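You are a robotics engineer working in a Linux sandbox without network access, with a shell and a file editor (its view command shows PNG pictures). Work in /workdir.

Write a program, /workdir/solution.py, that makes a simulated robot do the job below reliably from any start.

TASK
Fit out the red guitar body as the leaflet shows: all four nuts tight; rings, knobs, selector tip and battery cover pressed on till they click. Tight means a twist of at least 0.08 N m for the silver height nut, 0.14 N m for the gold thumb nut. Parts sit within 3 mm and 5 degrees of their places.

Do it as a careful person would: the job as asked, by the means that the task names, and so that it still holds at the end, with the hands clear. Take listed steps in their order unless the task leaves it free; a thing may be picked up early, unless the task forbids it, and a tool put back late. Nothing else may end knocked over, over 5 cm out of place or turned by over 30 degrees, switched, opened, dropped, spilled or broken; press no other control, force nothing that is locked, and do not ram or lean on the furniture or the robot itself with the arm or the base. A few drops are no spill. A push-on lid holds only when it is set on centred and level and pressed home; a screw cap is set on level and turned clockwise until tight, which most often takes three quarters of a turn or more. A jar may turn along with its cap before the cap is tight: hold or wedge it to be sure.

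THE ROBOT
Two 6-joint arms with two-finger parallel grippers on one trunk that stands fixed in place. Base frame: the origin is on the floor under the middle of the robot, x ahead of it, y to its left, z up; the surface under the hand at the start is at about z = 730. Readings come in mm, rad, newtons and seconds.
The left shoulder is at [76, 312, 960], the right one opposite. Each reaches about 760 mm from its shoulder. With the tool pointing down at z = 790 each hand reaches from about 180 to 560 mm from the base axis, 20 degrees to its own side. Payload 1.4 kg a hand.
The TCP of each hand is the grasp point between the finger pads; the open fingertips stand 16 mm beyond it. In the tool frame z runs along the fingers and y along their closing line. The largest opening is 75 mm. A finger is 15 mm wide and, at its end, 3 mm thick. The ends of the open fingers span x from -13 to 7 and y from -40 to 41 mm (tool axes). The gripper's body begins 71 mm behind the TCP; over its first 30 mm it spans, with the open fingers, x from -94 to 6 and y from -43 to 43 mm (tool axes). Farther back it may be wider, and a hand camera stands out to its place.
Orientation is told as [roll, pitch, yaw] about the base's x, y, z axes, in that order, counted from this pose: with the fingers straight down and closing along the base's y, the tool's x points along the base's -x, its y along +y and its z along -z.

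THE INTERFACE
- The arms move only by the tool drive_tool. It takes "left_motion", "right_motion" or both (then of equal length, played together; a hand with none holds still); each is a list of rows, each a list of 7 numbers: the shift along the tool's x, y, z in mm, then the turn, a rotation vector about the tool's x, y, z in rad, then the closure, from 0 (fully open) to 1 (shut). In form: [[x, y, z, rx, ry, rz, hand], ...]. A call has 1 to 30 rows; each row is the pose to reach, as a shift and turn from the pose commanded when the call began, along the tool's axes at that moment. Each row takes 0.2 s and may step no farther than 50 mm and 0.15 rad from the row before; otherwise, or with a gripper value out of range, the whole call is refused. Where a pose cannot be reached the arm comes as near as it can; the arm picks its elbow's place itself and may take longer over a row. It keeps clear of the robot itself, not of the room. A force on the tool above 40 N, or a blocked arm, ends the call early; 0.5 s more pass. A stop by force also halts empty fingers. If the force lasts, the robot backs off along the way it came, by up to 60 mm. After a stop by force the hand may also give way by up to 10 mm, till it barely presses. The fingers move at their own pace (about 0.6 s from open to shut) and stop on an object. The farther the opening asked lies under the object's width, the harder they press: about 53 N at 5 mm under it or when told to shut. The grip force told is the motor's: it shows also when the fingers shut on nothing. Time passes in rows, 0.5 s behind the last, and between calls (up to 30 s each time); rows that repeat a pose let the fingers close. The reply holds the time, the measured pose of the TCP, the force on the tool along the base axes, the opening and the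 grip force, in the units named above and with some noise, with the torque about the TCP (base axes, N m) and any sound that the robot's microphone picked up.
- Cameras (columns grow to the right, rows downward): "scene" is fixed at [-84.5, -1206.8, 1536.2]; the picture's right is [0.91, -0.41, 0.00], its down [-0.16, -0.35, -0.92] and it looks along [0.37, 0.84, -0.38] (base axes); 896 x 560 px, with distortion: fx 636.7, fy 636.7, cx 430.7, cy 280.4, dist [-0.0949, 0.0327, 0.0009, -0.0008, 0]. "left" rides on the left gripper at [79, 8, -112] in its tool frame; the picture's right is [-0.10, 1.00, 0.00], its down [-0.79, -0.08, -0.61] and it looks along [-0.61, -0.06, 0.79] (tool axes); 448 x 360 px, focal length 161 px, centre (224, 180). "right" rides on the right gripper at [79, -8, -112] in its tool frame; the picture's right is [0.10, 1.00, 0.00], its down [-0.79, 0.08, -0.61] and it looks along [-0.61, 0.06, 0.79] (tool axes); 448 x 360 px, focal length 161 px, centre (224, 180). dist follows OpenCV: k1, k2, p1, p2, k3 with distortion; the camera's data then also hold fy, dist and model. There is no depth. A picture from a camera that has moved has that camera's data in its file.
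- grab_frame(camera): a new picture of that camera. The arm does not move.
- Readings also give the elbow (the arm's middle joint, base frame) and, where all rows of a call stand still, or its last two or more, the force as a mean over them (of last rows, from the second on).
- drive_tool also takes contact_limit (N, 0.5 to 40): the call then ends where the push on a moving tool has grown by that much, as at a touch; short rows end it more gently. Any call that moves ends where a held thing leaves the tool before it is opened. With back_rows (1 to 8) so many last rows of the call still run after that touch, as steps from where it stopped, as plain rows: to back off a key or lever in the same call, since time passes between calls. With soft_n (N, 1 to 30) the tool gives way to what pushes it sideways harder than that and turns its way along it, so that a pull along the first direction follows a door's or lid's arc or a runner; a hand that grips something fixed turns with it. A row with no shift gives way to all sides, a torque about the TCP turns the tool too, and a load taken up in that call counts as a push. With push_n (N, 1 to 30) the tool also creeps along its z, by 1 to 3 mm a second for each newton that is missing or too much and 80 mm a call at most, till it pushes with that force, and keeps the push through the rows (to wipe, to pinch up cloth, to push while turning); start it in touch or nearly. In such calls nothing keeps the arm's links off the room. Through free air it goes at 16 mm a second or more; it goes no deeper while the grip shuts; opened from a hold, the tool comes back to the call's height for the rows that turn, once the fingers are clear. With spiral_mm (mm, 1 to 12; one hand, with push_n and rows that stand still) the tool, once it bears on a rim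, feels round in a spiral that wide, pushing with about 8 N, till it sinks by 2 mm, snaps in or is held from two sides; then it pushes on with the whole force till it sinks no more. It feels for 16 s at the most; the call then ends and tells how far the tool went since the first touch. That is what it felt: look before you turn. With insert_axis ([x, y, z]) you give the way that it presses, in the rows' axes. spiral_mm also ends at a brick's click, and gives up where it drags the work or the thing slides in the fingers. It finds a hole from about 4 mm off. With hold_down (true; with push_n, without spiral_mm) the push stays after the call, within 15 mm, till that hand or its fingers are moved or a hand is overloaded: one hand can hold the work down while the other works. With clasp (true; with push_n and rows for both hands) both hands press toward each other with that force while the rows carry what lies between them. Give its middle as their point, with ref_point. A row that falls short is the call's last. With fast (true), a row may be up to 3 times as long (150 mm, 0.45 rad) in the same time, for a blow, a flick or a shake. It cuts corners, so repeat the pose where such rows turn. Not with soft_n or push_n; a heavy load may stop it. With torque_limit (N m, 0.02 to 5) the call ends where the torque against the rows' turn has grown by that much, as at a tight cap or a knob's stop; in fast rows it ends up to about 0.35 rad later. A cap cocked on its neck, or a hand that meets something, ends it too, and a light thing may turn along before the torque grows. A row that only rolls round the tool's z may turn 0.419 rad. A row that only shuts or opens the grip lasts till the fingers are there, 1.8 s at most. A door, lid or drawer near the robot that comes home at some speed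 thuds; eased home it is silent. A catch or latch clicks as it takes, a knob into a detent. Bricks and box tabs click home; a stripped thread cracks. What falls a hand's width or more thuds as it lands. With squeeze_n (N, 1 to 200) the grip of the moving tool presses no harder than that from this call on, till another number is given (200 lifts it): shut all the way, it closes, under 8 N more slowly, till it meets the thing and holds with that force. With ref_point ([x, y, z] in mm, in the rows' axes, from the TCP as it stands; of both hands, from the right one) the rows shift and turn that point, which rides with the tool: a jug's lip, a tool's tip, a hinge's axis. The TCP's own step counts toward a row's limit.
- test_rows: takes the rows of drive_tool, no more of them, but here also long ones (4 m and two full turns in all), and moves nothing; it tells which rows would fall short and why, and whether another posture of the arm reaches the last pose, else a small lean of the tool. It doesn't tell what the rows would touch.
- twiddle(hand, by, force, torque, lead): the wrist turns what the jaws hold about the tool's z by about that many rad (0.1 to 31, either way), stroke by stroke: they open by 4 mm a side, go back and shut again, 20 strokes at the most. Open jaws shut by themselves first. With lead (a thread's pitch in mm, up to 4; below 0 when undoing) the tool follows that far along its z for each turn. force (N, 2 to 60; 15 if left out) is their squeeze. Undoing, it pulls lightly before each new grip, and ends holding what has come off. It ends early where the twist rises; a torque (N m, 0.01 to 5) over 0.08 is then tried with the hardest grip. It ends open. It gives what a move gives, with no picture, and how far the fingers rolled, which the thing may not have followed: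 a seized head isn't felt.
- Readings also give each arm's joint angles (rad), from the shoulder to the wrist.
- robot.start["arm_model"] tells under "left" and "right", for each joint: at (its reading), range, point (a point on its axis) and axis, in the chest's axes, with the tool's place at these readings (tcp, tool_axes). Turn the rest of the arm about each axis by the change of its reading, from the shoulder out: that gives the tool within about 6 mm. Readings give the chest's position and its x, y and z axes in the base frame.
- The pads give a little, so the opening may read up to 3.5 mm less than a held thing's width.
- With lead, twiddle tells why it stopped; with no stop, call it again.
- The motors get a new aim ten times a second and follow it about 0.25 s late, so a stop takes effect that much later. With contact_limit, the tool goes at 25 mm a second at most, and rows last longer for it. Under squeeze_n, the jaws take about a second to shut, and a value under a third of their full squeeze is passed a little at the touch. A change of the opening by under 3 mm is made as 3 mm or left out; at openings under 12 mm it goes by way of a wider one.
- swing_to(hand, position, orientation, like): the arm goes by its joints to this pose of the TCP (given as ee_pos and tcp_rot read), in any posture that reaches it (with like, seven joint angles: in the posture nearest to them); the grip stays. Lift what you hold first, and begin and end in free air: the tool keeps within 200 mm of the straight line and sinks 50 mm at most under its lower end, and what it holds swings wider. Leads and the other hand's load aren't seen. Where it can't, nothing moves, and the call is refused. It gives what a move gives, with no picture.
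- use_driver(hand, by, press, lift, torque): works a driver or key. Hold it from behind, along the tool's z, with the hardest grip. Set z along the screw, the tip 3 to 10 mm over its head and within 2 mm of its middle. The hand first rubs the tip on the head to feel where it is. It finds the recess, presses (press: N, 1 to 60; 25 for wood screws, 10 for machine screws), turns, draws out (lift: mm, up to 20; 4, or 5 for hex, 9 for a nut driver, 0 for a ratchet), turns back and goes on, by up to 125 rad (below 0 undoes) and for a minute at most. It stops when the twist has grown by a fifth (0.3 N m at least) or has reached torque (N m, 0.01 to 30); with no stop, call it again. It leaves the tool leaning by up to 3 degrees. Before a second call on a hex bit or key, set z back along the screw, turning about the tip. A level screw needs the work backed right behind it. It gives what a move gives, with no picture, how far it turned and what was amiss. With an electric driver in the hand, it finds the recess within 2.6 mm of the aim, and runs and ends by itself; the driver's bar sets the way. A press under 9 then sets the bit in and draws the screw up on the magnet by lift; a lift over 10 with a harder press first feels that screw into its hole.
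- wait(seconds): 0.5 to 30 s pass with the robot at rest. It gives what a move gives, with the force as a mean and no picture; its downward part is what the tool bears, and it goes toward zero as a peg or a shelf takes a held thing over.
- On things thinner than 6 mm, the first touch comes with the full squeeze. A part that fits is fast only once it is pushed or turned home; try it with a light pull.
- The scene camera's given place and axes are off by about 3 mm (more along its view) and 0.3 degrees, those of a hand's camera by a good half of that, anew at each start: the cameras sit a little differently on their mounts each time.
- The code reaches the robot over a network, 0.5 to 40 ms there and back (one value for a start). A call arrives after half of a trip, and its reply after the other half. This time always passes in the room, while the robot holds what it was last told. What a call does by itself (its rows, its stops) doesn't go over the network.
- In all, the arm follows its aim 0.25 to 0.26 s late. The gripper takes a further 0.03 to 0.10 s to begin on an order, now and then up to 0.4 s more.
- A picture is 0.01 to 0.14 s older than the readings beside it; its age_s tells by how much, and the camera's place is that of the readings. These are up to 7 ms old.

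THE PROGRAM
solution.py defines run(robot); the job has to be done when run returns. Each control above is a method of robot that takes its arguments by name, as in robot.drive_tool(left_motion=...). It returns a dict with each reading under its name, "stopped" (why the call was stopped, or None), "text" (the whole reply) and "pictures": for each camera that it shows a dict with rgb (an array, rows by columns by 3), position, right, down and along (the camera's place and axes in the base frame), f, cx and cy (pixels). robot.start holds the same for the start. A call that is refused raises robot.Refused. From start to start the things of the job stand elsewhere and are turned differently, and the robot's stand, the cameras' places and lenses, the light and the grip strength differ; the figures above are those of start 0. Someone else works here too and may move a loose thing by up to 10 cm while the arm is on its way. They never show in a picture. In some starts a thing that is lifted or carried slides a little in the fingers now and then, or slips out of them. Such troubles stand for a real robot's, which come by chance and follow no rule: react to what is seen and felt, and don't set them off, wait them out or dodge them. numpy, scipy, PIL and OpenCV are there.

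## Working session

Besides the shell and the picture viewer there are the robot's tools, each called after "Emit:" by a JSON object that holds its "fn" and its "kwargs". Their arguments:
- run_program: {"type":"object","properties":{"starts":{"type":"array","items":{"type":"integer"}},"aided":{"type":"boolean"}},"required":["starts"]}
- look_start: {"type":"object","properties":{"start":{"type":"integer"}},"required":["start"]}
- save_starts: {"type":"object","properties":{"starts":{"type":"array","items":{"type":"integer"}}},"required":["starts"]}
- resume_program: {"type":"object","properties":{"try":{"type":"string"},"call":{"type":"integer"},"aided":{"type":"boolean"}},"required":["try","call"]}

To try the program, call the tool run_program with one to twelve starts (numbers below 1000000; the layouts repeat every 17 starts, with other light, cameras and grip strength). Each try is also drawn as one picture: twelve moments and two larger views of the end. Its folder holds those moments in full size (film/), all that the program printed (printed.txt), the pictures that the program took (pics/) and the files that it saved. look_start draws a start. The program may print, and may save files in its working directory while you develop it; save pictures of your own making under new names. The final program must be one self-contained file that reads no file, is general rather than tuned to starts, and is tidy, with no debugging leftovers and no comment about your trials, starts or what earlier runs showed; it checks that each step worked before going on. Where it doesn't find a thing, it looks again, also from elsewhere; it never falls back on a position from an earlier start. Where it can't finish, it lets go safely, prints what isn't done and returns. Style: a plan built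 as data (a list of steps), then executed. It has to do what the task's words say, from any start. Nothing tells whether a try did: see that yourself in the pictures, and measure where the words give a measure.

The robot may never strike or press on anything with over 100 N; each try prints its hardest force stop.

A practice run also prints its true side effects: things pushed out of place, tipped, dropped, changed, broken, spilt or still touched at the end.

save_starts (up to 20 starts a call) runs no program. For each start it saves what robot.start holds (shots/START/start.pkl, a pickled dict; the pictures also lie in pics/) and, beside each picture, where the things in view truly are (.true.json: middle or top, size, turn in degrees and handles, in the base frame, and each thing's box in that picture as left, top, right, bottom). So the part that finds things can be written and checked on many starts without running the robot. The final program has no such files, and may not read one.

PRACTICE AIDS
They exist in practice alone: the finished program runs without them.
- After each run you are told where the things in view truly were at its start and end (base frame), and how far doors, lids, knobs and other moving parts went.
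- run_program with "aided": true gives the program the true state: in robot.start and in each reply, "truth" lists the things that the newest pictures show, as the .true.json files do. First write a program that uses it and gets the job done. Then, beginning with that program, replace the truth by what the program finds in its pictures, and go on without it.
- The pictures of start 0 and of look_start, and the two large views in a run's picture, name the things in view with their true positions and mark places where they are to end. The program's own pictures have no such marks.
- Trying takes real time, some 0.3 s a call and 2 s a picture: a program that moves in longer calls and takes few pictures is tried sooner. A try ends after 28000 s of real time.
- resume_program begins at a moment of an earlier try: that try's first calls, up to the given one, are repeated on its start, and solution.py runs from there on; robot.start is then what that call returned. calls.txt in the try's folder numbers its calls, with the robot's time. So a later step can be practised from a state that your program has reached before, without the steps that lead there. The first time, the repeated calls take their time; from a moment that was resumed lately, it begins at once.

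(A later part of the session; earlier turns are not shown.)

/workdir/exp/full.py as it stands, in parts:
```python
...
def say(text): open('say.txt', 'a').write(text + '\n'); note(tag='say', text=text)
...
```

View /workdir/tmp/a.png

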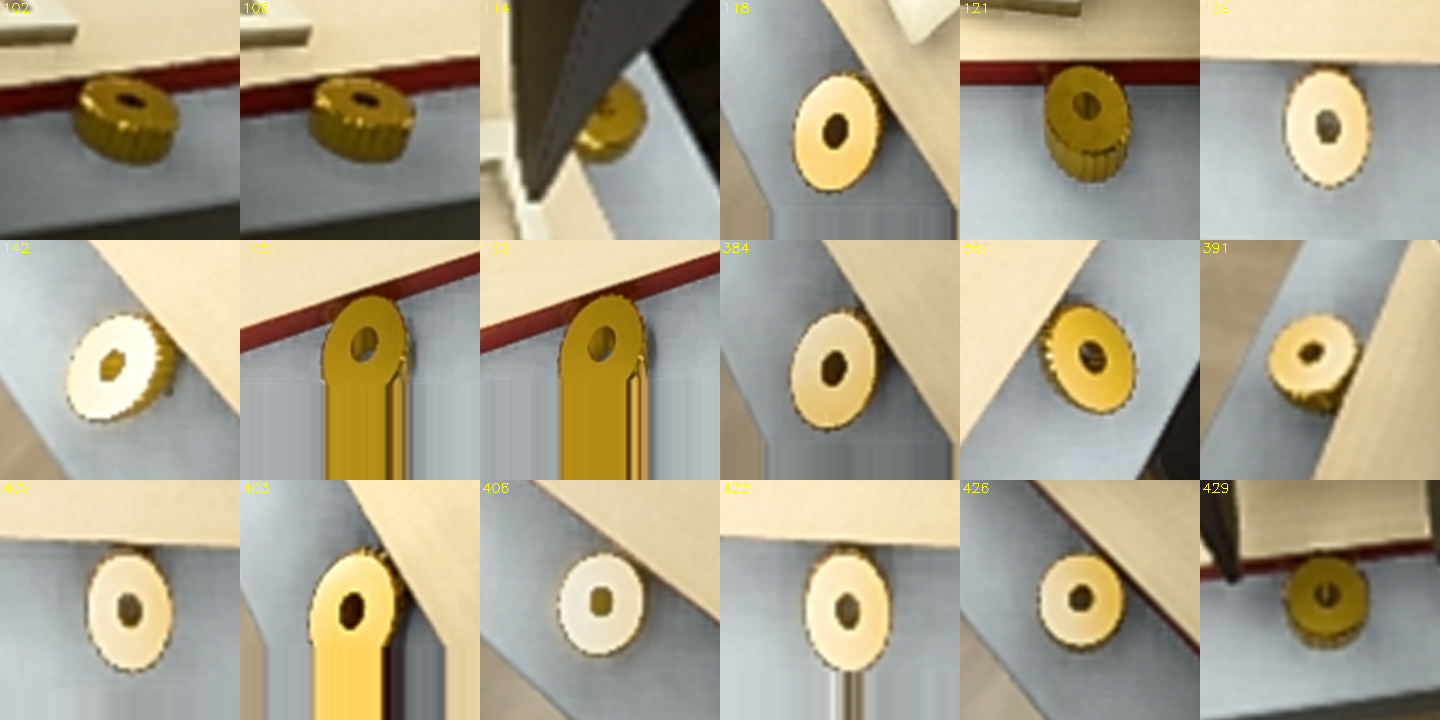

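```bash
cd /workdir && cat > tmp/wd.py <<'E'
import re,glob,sys,collections
D=collections.defaultdict(list)
for f in sorted(glob.glob('runs/02[6-9]_*/say.txt')+glob.glob('runs/03*_*/say.txt')):
    k=None
    for l in open(f):
        m=re.match(r'([a-z ]+) t \d+ call',l)
        if m: k=m[1]
        m=re.match(r'  width ([\d.]+) of ([\d.]+)',l)
        if m: D[k,float(m[2])].append((float(m[1]),f[5:17]))
for k,v in sorted(D.items(),key=str):
    w=sorted(x for x,_ in v); n=len(w); print(k,n,w[:4],w[n//2],w[-5:])
E
python3 tmp/wd.py; for s in 137 139 143 145 149 150 151 152; do echo == $s; grep -n "TROUBLE\|slide\|searching\|tug\|felt check\|lost\|poke" runs/031_start$s/say.txt | cut -c1-200; done
```

```text
('battery cover', 11.2) 32 [10.6, 10.7, 10.7, 10.7] 10.9 [11.0, 11.0, 11.0, 11.0, 11.0]
('battery cover', 33.0) 36 [0.0, 30.6, 30.6, 30.6] 30.8 [30.8, 30.8, 30.8, 30.8, 30.8]
('battery', 26.0) 34 [24.7, 24.8, 24.8, 24.8] 25.0 [25.1, 25.2, 25.2, 25.2, 25.2]
('battery', 48.0) 30 [46.6, 46.6, 46.7, 46.7] 46.8 [46.9, 46.9, 46.9, 47.2, 47.4]
('black pickup', 38.0) 55 [36.9, 36.9, 37.0, 37.0] 37.3 [37.5, 37.5, 37.5, 37.6, 37.6]
('bridge', 14.0) 24 [12.7, 12.8, 12.9, 12.9] 13.0 [13.1, 13.2, 13.2, 13.2, 13.3]
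('control plate', 30.0) 56 [0.0, 21.6, 28.9, 28.9] 29.2 [29.4, 29.4, 29.4, 29.5, 29.6]
('control plate', 5.4) 11 [0.0, 4.7, 4.8, 4.8] 4.9 [4.9, 4.9, 5.1, 5.2, 10.5]
('height nut', 20.0) 82 [17.2, 17.3, 17.3, 17.3] 17.9 [18.8, 18.8, 18.8, 19.4, 23.3]
('knob', 21.0) 86 [18.6, 18.7, 18.7, 18.8] 19.4 [19.8, 19.8, 19.8, 19.9, 19.9]
('ring', 10.0) 16 [8.6, 8.7, 8.7, 8.7] 8.8 [8.8, 8.8, 9.0, 9.0, 9.0]
('ring', 52.0) 89 [50.5, 50.5, 50.5, 50.6] 50.8 [50.9, 51.0, 51.0, 51.0, 51.1]
('ring', 6.2) 13 [4.7, 4.7, 4.7, 4.7] 4.8 [4.8, 4.8, 4.9, 4.9, 4.9]
('selector tip', 12.0) 75 [10.4, 10.8, 10.8, 10.8] 11.1 [11.3, 11.3, 11.3, 11.4, 11.6]
('selector', 15.0) 41 [0.0, 14.0, 14.2, 14.2] 14.3 [14.6, 14.6, 24.2, 29.4, 30.4]
('selector', 3.6) 1 [0.0] 0.0 [0.0]
('silver pickup', 38.0) 41 [37.0, 37.0, 37.0, 37.0] 37.2 [37.4, 37.4, 37.4, 37.4, 37.6]
('silver pickup', 70.0) 3 [69.4, 69.5, 69.5] 69.5 [69.4, 69.5, 69.5]
('tailpiece', 18.0) 26 [17.1, 17.1, 17.2, 17.2] 17.2 [17.3, 17.3, 17.3, 17.4, 17.4]
('thumb nut', 21.0) 85 [0.0, 0.0, 0.0, 0.0] 18.7 [23.8, 24.0, 24.1, 24.1, 24.1]
== 137
443:  TROUBLE the fingers did not get round the ring | 
448:  TROUBLE the fingers did not get round the ring | 
453:  TROUBLE the fingers did not get round the ring | 
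== 139
306:  TROUBLE the thumb nut found no thread that way up | 
522:  TROUBLE the control plate did not lie between the fingers as planned | 
== 143
179:  slide by [ -0. -11.   0.] left tilt 2
648:  TROUBLE the knob did not go in | 
675:  searching for the knob
686:  TROUBLE no way was found to take the knob | 
687:  searching for the knob
698:  searching for the knob
712:  searching for the knob
714:  TROUBLE no way was found to take the knob | 
724:  searching for the knob
== 145
276:  (felt check skipped)
451:  tug 15.4 w 18.5
452:  TROUBLE the thumb nut found no thread that way up | 
651:  TROUBLE the selector did not lie between the fingers as planned | 
842:  TROUBLE the knob did not go in | 
== 149
249:  TROUBLE the hand was stopped | stopped in row 7 (left hand): the held thing left the tool; the commanded pose is now the measured one
250:  lost the load
464:  slide by [150.   0.   0.] right tilt 47
474:  slide by [70.  0.  0.] right tilt 45
484:  slide by [70.  0.  0.] right tilt 43
494:  slide by [70.  0.  0.] right tilt 43
500:  TROUBLE no way was found to take the selector tip | 
507:  slide by [70.  0.  0.] right tilt 39
515:  slide by [40.  0.  0.] right tilt 39
525:  slide by [20.  0.  0.] right tilt 41
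534:  slide by [20.  0.  0.] right tilt 40
== 150
399:  TROUBLE the arm was stopped on its way | stopped in row 18 (left hand): the held thing left the tool; the commanded pose is now the measured one
400:  lost the load
474:  TROUBLE there is no room to take the battery | 
482:  TROUBLE the hand was stopped | stopped in row 6 (left hand): the held thing left the tool; the commanded pose is now the measured one
483:  lost the load
== 151
382:  TROUBLE the arm was stopped on its way | stopped in row 6 (right hand): the held thing left the tool; the commanded pose is now the measured one
383:  lost the load
== 152
```

```bash
cd /workdir && sed -n 560,735p runs/031_start143/say.txt | grep -v "    load\|    base" | cut -c1-170
```

```text
    plan 5.1 take 1.1 onward 3.3 stops 0
  seen [0.46, 0.81] [0.82, 0.94] [ 221.1 -145.8  -26.5] T0 err [ 0.7 -0.7  0.5] trueT 0
  right tilt 0 final True opening 30 miss [0.2 1.3 1.1]
  width 10.9 of 12.0
  fitting at tilt 0 lift 0.0
  dab 0 aim [0. 0.] top 11.5 landed [-0.4 -1.1  9.9] now [ 0.6 -1.4  2.8]
    heard: snap | stops so far: 2, the hardest at 40 N
    press 14 z 33.9 F [-2.4, -0.4, 9.5] w 10.9 strain [0.  8.1 4.4 0.7 5.6 0. ]
    eased z 33.9 F [-4.3, -1.9, -0.6] w 10.9
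knob t 3303 call 1462 real 1977 cpu 222
  seen [1.59] [0.81] [338.1 -31.4 -27.5] T0 err [-0.3  0.7  0.5] trueT 0
    plan 9.9 take 1.5 onward 1.5 stops 63
  seen [1.45, 1.42] [0.81, 0.87] [338.8 -31.6 -27.5] T0 err [0.4 0.5 0.5] trueT 0
  right tilt 7 final False opening 39 miss [-0.5  0.7 -1.2]
  width 18.9 of 21.0
  put at [  18. -150.  -36.] tilt 8 slant 0 lift 0.0 miss [-0.6 -0.2  0.2]
  seen [1.55] [0.82] [  15.  -150.7  -27.5] T0 err [-2.4 -0.6  0.5] trueT 0
    plan 4.8 take 1.2 onward 1.5 stops 0
  seen [1.6] [0.82] [  17.1 -150.3  -27.5] T0 err [-0.2 -0.2  0.5] trueT 0
    plan 2.9 take 1.4 onward 1.5 stops 0
  seen [1.49, 1.32] [0.82, 0.85] [  17.  -150.8  -27.5] T0 err [-0.3 -0.7  0.5] trueT 0
  left tilt 0 final True opening 39 miss [0.3 1.7 0.8]
  width 19.0 of 21.0
  fitting at tilt 0 lift 0.0
  dab 0 aim [0. 0.] top 12.0 landed [ 2.7  1.8 19.4] now [ 3.   1.7 19.3]
  dab 1 aim [0. 0.] top 14.0 landed [ 0.4  0.9 19. ] now [ 0.5  0.9 18.9]
  dab 2 aim [ 0.  -0.5] top 16.0 landed [ 0.1 -0.2 19.4] now [ 0.5 -0.4 19.3]
  dab 3 aim [-1.   0.5] top 18.0 landed [-0.8  0.7 19.4] now [-0.4  0.6 19.4]
  dab 4 aim [ 0.8 -1. ] top 19.4 landed [ 0.  -1.  19.6] now [ 0.5 -1.2 19.6]
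  dab 5 aim [ 1.5 -1. ] top 19.6 landed [ 1.3 -3.1 15. ] now [ 0.1 -5.6 11.6]
    press 14 z 25.1 F [-0.1, -0.1, 10.1] w 19.0 strain [ 0.1  7.7  4.3  0.4 -5.6 -0.1]
    press 20 z 25.0 F [-2.6, 1.6, 13.9] w 19.0 strain [ 0.1 10.8  5.8 -1.4 -7.2 -0.5]
    press 26 z 24.9 F [-0.1, -1.0, 20.2] w 19.0 strain [ 0.1 14.   7.5 -1.7 -9.3 -0.6]
    press 32 z 24.0 F [-3.1, 1.4, 25.1] w 19.0 strain [  0.2  17.3   9.3  -2.3 -11.5  -0.7]
    eased z 24.9 F [-2.2, 0.8, -0.4] w 19.0
  dab 6 aim [ 1.5 -0.8] top 19.6 landed [ 0.8 -2.8 12.9] now [ 0.8 -2.8 12.9]
    press 14 z 38.0 F [0.4, -0.8, 11.3] w 19.0 strain [ 0.1  7.8  4.3  0.9 -6.  -0. ]
    press 20 z 38.0 F [0.1, -1.2, 18.0] w 19.0 strain [ 0.1 11.   6.2  1.  -8.4 -0.1]
    press 26 z 37.7 F [-2.7, 1.8, 23.3] w 18.9 strain [  0.1  14.3   8.    1.1 -10.8  -0.2]
    press 32 z 33.1 F [0.8, -0.7, 27.8] w 18.9 strain [ -0.1  17.6   9.8   1.1 -12.5  -0.2]
    eased z 38.0 F [-2.3, 1.7, 0.9] w 18.9
  dab 7 aim [ 1.5 -0.8] top 19.6 landed [ 1.  -3.1 15.8] now [ 0.3 -4.7 12.4]
    press 14 z 38.7 F [-0.8, -0.1, 12.6] w 18.9 strain [ 0.1  7.7  4.3  0.8 -5.8 -0.1]
    press 20 z 38.9 F [-1.3, 0.4, 17.8] w 18.9 strain [ 0.1 11.   6.1  0.8 -8.2 -0.1]
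    press 26 z 37.6 F [-1.7, 0.9, 22.1] w 18.9 strain [  0.1  14.3   8.    1.  -10.5  -0.2]
    press 32 z 34.6 F [3.1, -2.0, 27.7] w 18.9 strain [  0.   17.5   9.7   0.6 -12.5  -0.3]
    eased z 38.8 F [0.4, -0.6, 2.4] w 18.9
  dab 8 aim [ 1.5 -0.8] top 19.6 landed [ 0.5 -1.2 15.6] now [-0.7 -3.  12.5]
    press 14 z 38.7 F [3.4, -1.9, 13.0] w 18.9 strain [ 0.1  7.7  4.3  0.7 -5.6 -0.1]
    press 20 z 38.7 F [2.0, -1.0, 17.9] w 18.9 strain [ 0.1 11.1  6.2  0.9 -7.9 -0.1]
    press 26 z 37.1 F [-0.3, -0.8, 23.0] w 18.9 strain [  0.1  14.4   8.    0.9 -10.2  -0.2]
    press 32 z 33.6 F [0.5, -0.3, 27.2] w 18.9 strain [  0.1  17.6   9.7   0.6 -12.5  -0.3]
    eased z 38.7 F [-0.5, -0.4, 2.4] w 18.9
  dab 9 aim [-1.5  0.8] top 19.6 landed [-1.7 -1.1 14.8] now [-2.  -2.1 12.7]
    press 14 z 38.6 F [-0.7, -0.1, 11.3] w 18.9 strain [ 0.1  7.7  4.3  0.7 -5.6 -0.1]
    press 20 z 38.3 F [-0.3, 0.8, 17.5] w 18.9 strain [ 0.1 11.1  6.2  1.  -7.9 -0.1]
    press 26 z 37.5 F [-0.3, 0.3, 23.3] w 18.9 strain [  0.1  14.3   8.    1.  -10.2  -0.2]
    press 32 z 33.3 F [0.2, 0.0, 26.3] w 18.9 strain [  0.1  17.6   9.7   0.8 -12.5  -0.3]
    eased z 38.6 F [-4.1, 1.5, 1.4] w 18.9
  TROUBLE the knob did not go in | 
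  put at [-186. -144.  -36.] tilt 1 slant 0 lift 0.0 miss [-0.3 -0.   0.2]
  seen [1.56] [0.85] [-187.4 -144.4  -27.5] T0 err [-1.7 -0.3  0.5] trueT 0
    plan 3.1 take 1.1 onward 2.0 stops 0
  seen [1.24, 1.17] [0.83, 0.81] [-186.  -144.7  -27.5] T0 err [-0.3 -0.6  0.5] trueT 0
  left tilt 0 final True opening 39 miss [-0.  -0.   0.5]
  width 19.7 of 21.0
  fitting at tilt 1 lift 0.0
  dab 0 aim [0. 0.] top 12.0 landed [-0.1 -0.4 10.7] now [ 0.  -2.1  0.5]
    press 14 z 25.8 F [2.6, -1.5, 11.6] w 19.7 strain [ 0.1  7.8  3.9 -3.9 -4.3 -0. ]
    heard: snap | stops so far: 2, the hardest at 40 N
    press 20 z 24.8 F [1.0, -1.3, 17.3] w 19.7 strain [ 0.1 11.2  5.5 -5.4 -6.1 -0. ]
    eased z 24.7 F [3.0, -2.1, 1.6] w 19.7
knob t 3626 call 1619 real 2216 cpu 243
  seen [-0.28] [0.5] [249.2 158.5 -37.4] T90 err [-1.2  2.6  0.6] trueT 88
  seen [-0.2] [0.6] [249.8 158.8 -39.5] T0 err [-0.5  2.9 -1.5] trueT 88
  seen [0.38] [0.59] [248.9 156.4 -38.2] T90 err [-1.4  0.5 -0.2] trueT 88
    plan 15.3 take 5.4 onward 1.7 stops 63
  seen [0.35, 0.03] [0.59, 0.5] [249.2 156.6 -38.3] T91 err [-1.2  0.7 -0.3] trueT 88
  seen [-0.03] [0.49] [249.1 156.2 -37.4] T90 err [-1.2  0.3  0.6] trueT 88
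  seen [-0.21] [0.67] [248.3 158.5 -37.4] T90 err [-2.1  2.6  0.6] trueT 88
  searching for the knob
  seen [0.21] [0.59] [248.9 155.7 -37.4] T90 err [-1.5 -0.2  0.6] trueT 88
    plan 14.4 take 4.6 onward 1.7 stops 63
  seen [0.19, -0.15] [0.58, 0.46] [249.2 155.7 -37.4] T90 err [-1.2 -0.2  0.6] trueT 88
  seen [-0.14] [0.49] [249.7 156.2 -37.4] T90 err [-0.7  0.3  0.6] trueT 88
  seen [-0.26] [0.56] [249.1 158.7 -39.5] T0 err [-1.3  2.8 -1.5] trueT 88
  seen [-0.08] [0.62] [249.9 155.8 -37.4] T90 err [-0.5 -0.1  0.6] trueT 88
  seen [0.29] [0.6] [249.4 155.4 -37.4] T90 err [-1.  -0.5  0.6] trueT 88
    plan 14.4 take 4.5 onward 1.7 stops 63
  seen [0.25, 0.05] [0.55, 0.43] [249.6 155.9 -37.4] T90 err [-0.8  0.   0.6] trueT 88
  seen [0.1] [0.41] [248.8 156.  -37.4] T90 err [-1.5  0.1  0.6] trueT 88
  TROUBLE no way was found to take the knob | 
  searching for the knob
  seen [0.45] [0.59] [250.4 155.9 -37.4] T90 err [0.1 0.  0.6] trueT 88
    plan 16.9 take 7.0 onward 1.7 stops 63
  seen [0.32, -0.06] [0.55, 0.46] [249.7 156.1 -37.4] T90 err [-0.6  0.2  0.6] trueT 88
  seen [-0.04] [0.54] [272.9 155.3 -39.5] T0 err [22.6 -0.6 -1.5] trueT 88
  seen [-0.05] [0.61] [249.  155.7 -37.4] T90 err [-1.3 -0.2  0.6] trueT 88
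  seen [0.18] [0.56] [248.8 155.4 -37.4] T90 err [-1.5 -0.5  0.6] trueT 88
    plan 16.9 take 7.0 onward 1.7 stops 63
  seen [0.14, -0.04] [0.53, 0.48] [248.9 155.5 -37.4] T90 err [-1.5 -0.4  0.6] trueT 88
  seen [-0.0] [0.47] [248.3 155.5 -37.4] T90 err [-2.1 -0.4  0.6] trueT 88
  seen [-0.03] [0.62] [249.3 155.5 -37.4] T90 err [-1.  -0.4  0.6] trueT 88
  searching for the knob
  seen [0.37] [0.62] [249.5 155.6 -37.4] T90 err [-0.9 -0.3  0.6] trueT 88
    plan 16.9 take 7.0 onward 1.7 stops 63
  seen [0.28, 0.13] [0.53, 0.42] [249.4 156.1 -37.4] T90 err [-0.9  0.2  0.6] trueT 88
  seen [0.14] [0.43] [249.4 156.  -37.4] T90 err [-0.9  0.1  0.6] trueT 88
  seen [0.52] [0.59] [249.8 154.9 -37.4] T90 err [-0.6 -1.   0.6] trueT 88
    plan 16.8 take 7.0 onward 1.7 stops 63
  seen [0.45, 0.04] [0.56, 0.47] [249.8 159.8 -39.6] T91 err [-0.6  3.9 -1.6] trueT 88
  seen [0.05] [0.47] [247.5 155.5 -37.4] T90 err [-2.8 -0.4  0.6] trueT 88
  seen [0.54] [0.6] [250.4 155.4 -37.4] T90 err [ 0.  -0.5  0.6] trueT 88
    plan 16.8 take 6.9 onward 1.7 stops 63
  seen [0.47, -0.02] [0.54, 0.45] [249.4 155.8 -37.4] T90 err [-0.9 -0.1  0.6] trueT 88
  seen [-0.01] [0.46] [249.4 155.3 -37.4] T90 err [-0.9 -0.6  0.6] trueT 88
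  seen [0.01] [0.65] [249.3 155.8 -37.4] T90 err [-1.  -0.1  0.6] trueT 88
  searching for the knob
  seen [0.12] [0.6] [249.6 155.8 -37.4] T90 err [-0.8 -0.1  0.6] trueT 88
  TROUBLE no way was found to take the knob | 
  seen [0.2] [0.58] [250.4 156.2 -37.4] T90 err [0.  0.3 0.6] trueT 88
    plan 16.9 take 7.5 onward 1.7 stops 63
  seen [0.11, 0.01] [0.51, 0.49] [250.7 156.  -37.4] T90 err [0.3 0.1 0.6] trueT 88
  seen [0.06] [0.46] [250.5 156.7 -37.4] T90 err [0.1 0.8 0.6] trueT 88
  seen [0.09] [0.62] [249.4 155.7 -37.4] T90 err [-0.9 -0.2  0.6] trueT 88
  seen [0.31] [0.56] [249.3 155.4 -37.4] T90 err [-1.  -0.5  0.6] trueT 88
    plan 18.0 take 8.5 onward 1.7 stops 63
  seen [0.28, 0.01] [0.54, 0.41] [249.5 155.7 -37.4] T90 err [-0.9 -0.2  0.6] trueT 88
  seen [0.04] [0.51] [272.5 155.3 -39.5] T0 err [22.2 -0.6 -1.5] trueT 88
  searching for the knob
  seen [-0.31] [0.61] [249.1 158.8 -37.4] T90 err [-1.3  2.9  0.6] trueT 88
  seen [0.0] [0.58] [248.9 157.1 -37.4] T90 err [-1.5  1.2  0.6] trueT 88
  seen [0.49] [0.64] [249.  157.6 -38.8] T91 err [-1.4  1.7 -0.8] trueT 88
    plan 20.1 take 10.5 onward 1.7 stops 63
  seen [0.41, 0.05] [0.61, 0.53] [249.3 155.2 -37.4] T90 err [-1.  -0.7  0.6] trueT 88
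    plan 18.0 take 8.5 onward 1.7 stops 63
  right tilt 54 final False opening 30 miss [-0.2  0.1 -0.5]
  width 19.5 of 21.0
  put at [  18. -150.  -36.] tilt 30 slant -9 lift 0.1 miss [ 0.7 -0.5  0.5]
  seen [1.48] [0.8] [  16.9 -151.9  -27.5] T0 err [-1.4  0.2  0.5] trueT 0
```

```bash
cd /workdir && sed -n 765,870p runs/031_start145/say.txt | cut -c1-150 | head -60; echo; sed -n 838,870p runs/031_start145/say.txt | cut -c1-150
```

```text
    eased z 26.1 F [-0.3, 0.3, 1.0] w 19.1
knob t 3742 call 1719 real 2272 cpu 225
  seen [1.45] [0.76] [ 201.4 -129.3  -27.5] T0 err [-3.  -0.2  0.5] trueT 0
    plan 4.0 take 1.1 onward 1.2 stops 0
  seen [1.31, 1.13] [0.76, 0.76] [ 202.  -128.9  -27.5] T0 err [-2.3  0.2  0.5] trueT 0
  right tilt 8 final True opening 39 miss [-0.2  0.8  0.7]
  width 19.7 of 21.0
    load 0.74 found 72/68 value 0.94 gain 0.01 moved 0.7 err [-2. -1.  0.] trueT 0
  fitting at tilt 8 lift 0.0
    load 0.68 found 66/65 value 0.49 gain 0.01 moved 0.3 err [-2.8 -1.8  2.2] trueT 1
    base 0.71 [-93.6 -83.2   2. ]
    load 0.68 found 65/66 value 0.46 gain 0.00 moved 0.3 err [-1.9 -2.2  1.5] trueT 0
    base 0.70 [-93.4 -83.4   2.6]
  dab 0 aim [0. 0.] top 12.0 landed [-0.3  0.2 14. ] now [-0.1  0.8 14.4]
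    load 0.63 found 60/60 value 0.49 gain 0.01 moved 0.3 err [-2.1 -1.7  1.9] trueT 1
    base 0.66 [-93.3 -83.4   2.4]
  dab 1 aim [0.5 0. ] top 14.0 landed [ 1.1 -1.1 14.8] now [ 1.2 -1.  14.7]
    load 0.65 found 63/62 value 0.52 gain 0.00 moved 0.1 err [-2.  -1.8  1.5] trueT 1
    base 0.67 [-93.3 -83.3   2.3]
  dab 2 aim [0.8 0.5] top 14.7 landed [ 0.9 -1.2 15.1] now [ 0.9 -1.4 15.1]
    load 0.67 found 64/64 value 0.47 gain -0.00 moved 0.2 err [-2.6 -1.5  1.4] trueT 2
    base 0.66 [-93.4 -83.4   2.6]
  dab 3 aim [0.8 0.8] top 15.1 landed [ 1.3  0.2 14.1] now [ 0.4 -0.5 14.2]
    load 0.65 found 62/62 value 0.59 gain 0.00 moved 0.1 err [-1.8 -1.   1.8] trueT 1
    base 0.64 [-93.4 -83.3   2.3]
  dab 4 aim [-1.  -0.5] top 15.1 landed [-1.7 -0.9 14.9] now [-2.  -1.  14.9]
    load 0.67 found 65/64 value 0.54 gain 0.01 moved 0.1 err [-1.8 -1.6  2.1] trueT 1
    base 0.67 [-93.3 -83.4   2.5]
  dab 5 aim [-0.2  0.8] top 15.1 landed [ 0.5  0.2 14.2] now [ 0.3 -0.  14.4]
    load 0.62 found 59/58 value 0.51 gain 0.00 moved 0.1 err [-1.7 -1.6  1.5] trueT 1
    base 0.64 [-93.4 -83.4   2.5]
  dab 6 aim [-1.   0.5] top 15.1 landed [-0.5 -0.1 14.3] now [-0.4 -0.1 14.2]
    load 0.60 found 58/56 value 0.51 gain 0.00 moved 0.3 err [-2.  -1.9  1.9] trueT 1
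    base 0.62 [-93.3 -83.4   2.5]
  dab 7 aim [0.8 1.5] top 15.1 landed [ 1.1  1.  14.5] now [ 1.1  1.2 14.4]
    load 0.62 found 59/59 value 0.54 gain 0.00 moved 0.2 err [-1.7 -1.1  1. ] trueT 1
    base 0.62 [-93.5 -83.4   2.4]
  dab 8 aim [-0.8  1.2] top 15.1 landed [-1.   1.5 14. ] now [-1.   1.6 13.9]
    load 0.66 found 64/63 value 0.56 gain 0.01 moved 0.2 err [-1.8 -2.   2.2] trueT 2
    base 0.67 [-93.3 -83.4   2.4]
  dab 9 aim [-0.8 -1.5] top 15.1 landed [-0.3 -2.8 14.8] now [ 0.  -2.4 14.7]
    load 0.64 found 62/62 value 0.51 gain 0.00 moved 0.2 err [-1.5 -1.6  1.9] trueT 2
    base 0.64 [-93.4 -83.3   2.5]
  dab 10 aim [-1.  -1.2] top 15.1 landed [-0.9 -1.9 14.5] now [-0.9 -1.9 14.4]
    load 0.67 found 64/64 value 0.57 gain -0.00 moved 0.2 err [-2.4 -1.6  1.3] trueT 1
    base 0.64 [-93.4 -83.4   2.5]
  dab 11 aim [2.  1.5] top 15.1 landed [ 1.4  0.9 14.4] now [ 1.3  2.  14.4]
    load 0.66 found 63/63 value 0.56 gain 0.00 moved 0.1 err [-2.5 -1.5  1.5] trueT 2
    base 0.67 [-93.3 -83.4   2.2]
  dab 12 aim [-1.8  0. ] top 15.1 landed [-2.2  0.5 14.6] now [-2.6 -0.4 14.6]
    load 0.65 found 62/63 value 0.57 gain 0.00 moved 0.1 err [-1.9 -1.4  2.1] trueT 1
    base 0.65 [-93.4 -83.4   2.3]
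  dab 13 aim [0.2 2. ] top 15.1 landed [ 0.   2.6 14.7] now [-0.6  2.1 14.7]
    load 0.63 found 61/61 value 0.45 gain 0.01 moved 0.3 err [-2.5 -1.3  1.6] trueT 1
    base 0.64 [-93.3 -83.4   2.6]
  dab 14 aim [2.5 1.5] top 15.1 landed [ 2.5  1.2 14.3] now [ 2.3  1.1 14.1]
    load 0.66 found 63/64 value 0.53 gain -0.00 moved 0.2 err [-2.  -1.4  2.3] trueT 1
    base 0.64 [-93.3 -83.4   2.4]
  dab 15 aim [-1.2 -0.8] top 15.1 landed [-1.7 -1.6 14.7] now [-1.5 -1.4 14.7]
    load 0.65 found 64/63 value 0.48 gain -0.01 moved 0.2 err [-2.1 -1.2  1.8] trueT 1

  dab 20 aim [2.5 2.2] top 15.1 landed [ 2.6  2.1 14.5] now [ 2.2  1.7 14.4]
    load 0.63 found 61/61 value 0.48 gain 0.00 moved 0.1 err [-1.6 -1.2  1.6] trueT 1
    base 0.63 [-93.5 -83.3   2.2]
  dab 21 aim [-2.8 -1. ] top 15.1 landed [-3.4 -1.4 14.7] now [-3.6 -1.8 14.8]
  TROUBLE the knob did not go in | 
    load 0.62 found 59/58 value 0.37 gain -0.01 moved 0.4 err [-1.8 -1.   1.7] trueT 1
  put at [ -78. -156.  -36.] tilt 7 slant 0 lift 0.0 miss [-0.1 -1.3  1.3]
    wider 0.38 0.45 [-2.4 -1.4  2.6]
  seen [1.51] [0.83] [ -74.9 -155.4  -27.5] T0 err [-1.3  0.7  0.5] trueT 0
    plan 2.3 take 1.1 onward 1.2 stops 0
    wider 0.46 0.47 [-1.8 -0.5  1.3]
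  seen [1.26, 1.18] [0.81, 0.86] [ -73.9 -156.1  -27.5] T0 err [-0.2 -0.   0.5] trueT 0
  left tilt 0 final True opening 39 miss [-0.1 -0.7 -0.3]
  width 19.7 of 21.0
    wider 0.45 0.47 [-3.2 -0.5  1.5]
    load 0.84 found 77/77 value 0.99 gain -0.00 moved 0.2 err [-0.5 -1.1 -0.4] trueT 0
  fitting at tilt 0 lift 0.0
    load 0.84 found 77/78 value 0.84 gain 0.00 moved 0.1 err [ 2.7 -1.5 -0.3] trueT 0
    base 0.61 [-93.3 -83.8   1.3]
    load 0.83 found 76/76 value 0.75 gain 0.01 moved 0.1 err [ 1.9 -1.3 -0.3] trueT 0
    base 0.64 [-96.8 -83.3   2.2]
  dab 0 aim [0. 0.] top 12.0 landed [ 0.3 -1.1 12.8] now [ 0.4 -1.1 12.8]
    load 0.84 found 77/77 value 0.73 gain 0.00 moved 0.0 err [ 2.1 -0.7 -0.4] trueT 1
    base 0.67 [-97.  -83.4   2. ]
  dab 1 aim [-0.2  0.5] top 12.8 landed [ 0.9 -0.2 12.4] now [ 0.6 -0.3 12.3]
    load 0.84 found 76/76 value 0.77 gain 0.01 moved 0.1 err [ 2.4 -0.5  0.3] trueT 1
    base 0.59 [-94.  -83.5   1.7]
  dab 2 aim [-0.5  0.5] top 12.8 landed [-0.7 -0.7  4.8] now [-0.7 -0.7  4.8]
    press 14 z 25.9 F [-0.2, -0.3, 11.1] w 19.7 strain [ 0.1  6.2  3.7 -0.1 -6.2 -0.2]
    heard: snap
    press 20 z 24.9 F [0.1, 0.5, 15.6] w 19.7 strain [ 0.1  8.8  5.3 -0.3 -8.5 -0.3]
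    eased z 24.3 F [1.6, -1.5, 1.4] w 19.7
end t 4276 call 1951 real 2561 cpu 244
```

```bash
cd /workdir; sed -n 1,110p dev/20_shapes.py
```

```text
# ---------------------------------------------------------------- the things of the job (mm)

TABLE_Z, BOARD_Z, BODY_Z = 730.0, 742.0, 778.0
SHAFT_X = 27.6


def pickup_shape():
    side = rectangle(37.3, 69.1, corner=2)
    shape = Shape().solid((side, -11), (side, 11.6), (rectangle(35.3, 67.1, corner=1), 12.6))
    shape.prism(rectangle(34, 66), -13, -11, weight=0).mark(rectangle(36.3, 68.1), 12.7, weight=0.5)
    for x in (-9, 9):
        for y in (np.arange(6) - 2.5) * 10.2:
            shape.mark(circle(2.5, x, y, 6), 13.6, weight=0.6)
    return shape


def bar_shape(width, length, half, y, bore):
    shape = Shape().prism(rectangle(width, length), -half, half)
    return shape.mark(circle(bore, 0, y, 10), half).mark(circle(bore, 0, -y, 10), half).rounded(0.15)


def plate_shape():
    shape = Shape().prism(rectangle(92, 30, corner=9), -2, 1.3)
    for x in (-SHAFT_X, SHAFT_X):
        shape.lathe((8.5, -16.5), (10, -15), (10, -2), x=x, weight=0.5).lathe((5.3, 1.3), (5.3, 3), x=x, weight=0)
        shape.lathe((2.7, 1.3), (2.7, 13.6), (1, 16.5), x=x, weight=1.5)
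    return shape.rounded(-0.1)


def selector_shape():
    shape = Shape(2).lathe((8.6, -21), (8.6, -5), weight=0.6).lathe((16, -5), (16, -3.7))
    return shape.lathe((7.5, -3.7), (7.5, 4.5)).lathe((1.8, 4.5), (1.8, 18.5), (0.7, 20.5), weight=1.5)


def battery_shape():
    shape = Shape().prism(rectangle(44.8, 25.4, -1.5), -8.5, 8.5)
    shape.prism(rectangle(3, 18, 22.4), -3, 3, weight=0).rounded(0.35)
    band = np.c_[np.full(4, 7.5), rectangle(25.4, 17)]  # where the white end begins
    for a, b in zip(band, np.roll(band, -1, 0)):
        shape.line(a, b, *[unit((a + b) * [0, 1, 1])] * 2, weight=2)
    return shape


def ring_shape():
    outer, inner = rectangle(52, 92), rectangle(39.6, 72.1)
    shape = Shape()
    shape.edges = Shape().prism(outer, -4, 4).mark(inner, 4).mark(inner, -4).rounded(0.25).edges
    for i in range(4):
        shape.prism(np.array([outer[i - 1], outer[i], inner[i], inner[i - 1]]), -4, 4, weight=0)
    return shape


def nut_shape(r, half, bore):
    shape = Shape(2).lathe((r, -half), (r, half))
    return shape.mark(circle(bore, n=10), half).mark(circle(bore, n=10), -half, -1).rounded(0.15)


def knob_shape():
    shape = Shape(2).lathe((10.6, -7.9), (10, 5.3), (8.6, 8.4)).lathe((10, -8.5), (10, -7.9), weight=0)
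    return shape.mark(circle(8.5), 8.5, weight=1.5).mark(circle(3.2, n=10), -8.5, -1, weight=0.3)


def tip_shape():
    dome = [(5.9 * np.cos(t), 5 + 4.6 * np.sin(t)) for t in (0, 0.45, 0.9, 1.35)]
    return Shape(1.5).lathe((6, -9.5), *dome).mark(circle(2.1, n=10), -9.5, -1)


def cover_shape():
    shape = Shape().prism(rectangle(66, 58, corner=2.7), -4, -0.9)
    return shape.prism(rectangle(33, 11.2), -0.9, 9, weight=0.4).prism(rectangle(56, 48), -9, -4, weight=0).rounded(0.3)


def finger_shape(side):
    """One finger about the TCP, with its inner face at y = 0, and the outline that the camera sees."""
    def section(front, back, outer, outer_back):
        return np.array([[front, 0], [front, outer], [back, outer_back], [back, 0]]) * [1, side]
    waist = (section(7, -22, 5.2, 3), -7)
    shape = Shape(2).solid((section(7, -5, 2, 2), 15.5), waist, weight=0)
    shape.solid(waist, (section(8, -80, 26, 12), -64), weight=0)
    facing = unit(np.array([0.6, 0, -0.8]))
    for nodes in ([[8.1, 0.7, 13.7], [6.8, 4.2, 3.5], [6.8, 5.2, -7.5], [7.7, 20.4, -47.5]],
                  [[-3.7, -0.4, 13.7], [-17, -0.4, -1.5], [-49.5, 1.9, -37.5]]):
        nodes = np.array(nodes) * [1, side, 1]
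        for a, b in zip(nodes, nodes[1:]):
            shape.line(a, b, facing, facing)
    return shape


FINGERS = {side: finger_shape(side) for side in (-1, 1)}
PALM = Shape().prism(rectangle(104, 96, -42), -101, -60, weight=0).lathe((34, -240), (34, -101), x=-44, weight=0)


def hand_pieces(width):
    return [(FINGERS[side], frame([0, side * width / 2, 0])) for side in (-1, 1)] + [(PALM, np.eye(4))]


# The guitar body's frame lies in its top face, with x toward the neck.
OUTLINE = np.array([
    (-170, 0), (-167, 35), (-160, 66), (-144, 97), (-119, 118), (-91, 126), (-56, 124), (-35, 114), (-10, 97),
    (10, 90), (30, 88), (50, 93), (81, 104), (116, 108), (147, 102), (167, 90), (172, 77), (162, 60), (131, 50),
    (111, 35), (106, 19), (106, -22), (94, -48), (107, -73), (107, -94), (93, -106), (71, -109), (40, -100),
    (15, -90), (-5, -87), (-30, -92), (-56, -106), (-81, -123), (-111, -126), (-137, -117), (-154, -97),
    (-165, -63), (-169, -30)], float)
BOARD, TABLE = rectangle(850, 330, 3.2, -20.1), rectangle(1400, 470, 0, 15)
LEAFLET_X, LEAFLET_Y, LEAFLET_SLOPE = 240, 198, 3.0  # the room that the leaflet takes as it leans behind the board
TAIL_X, TAIL_Y, TAIL_TOP = -126.5, 41.0, 25.0
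BRIDGE_X, BRIDGE_Y, BRIDGE_TOP = -79.3, 37.0, 21.0
PICKUP_X = (-28.5, 47.6)
PLATE_AT, BATTERY_AT, SELECTOR_AT = (-94.0, -83.1), (-88.5, 88.0), (65.7, -78.2)
```

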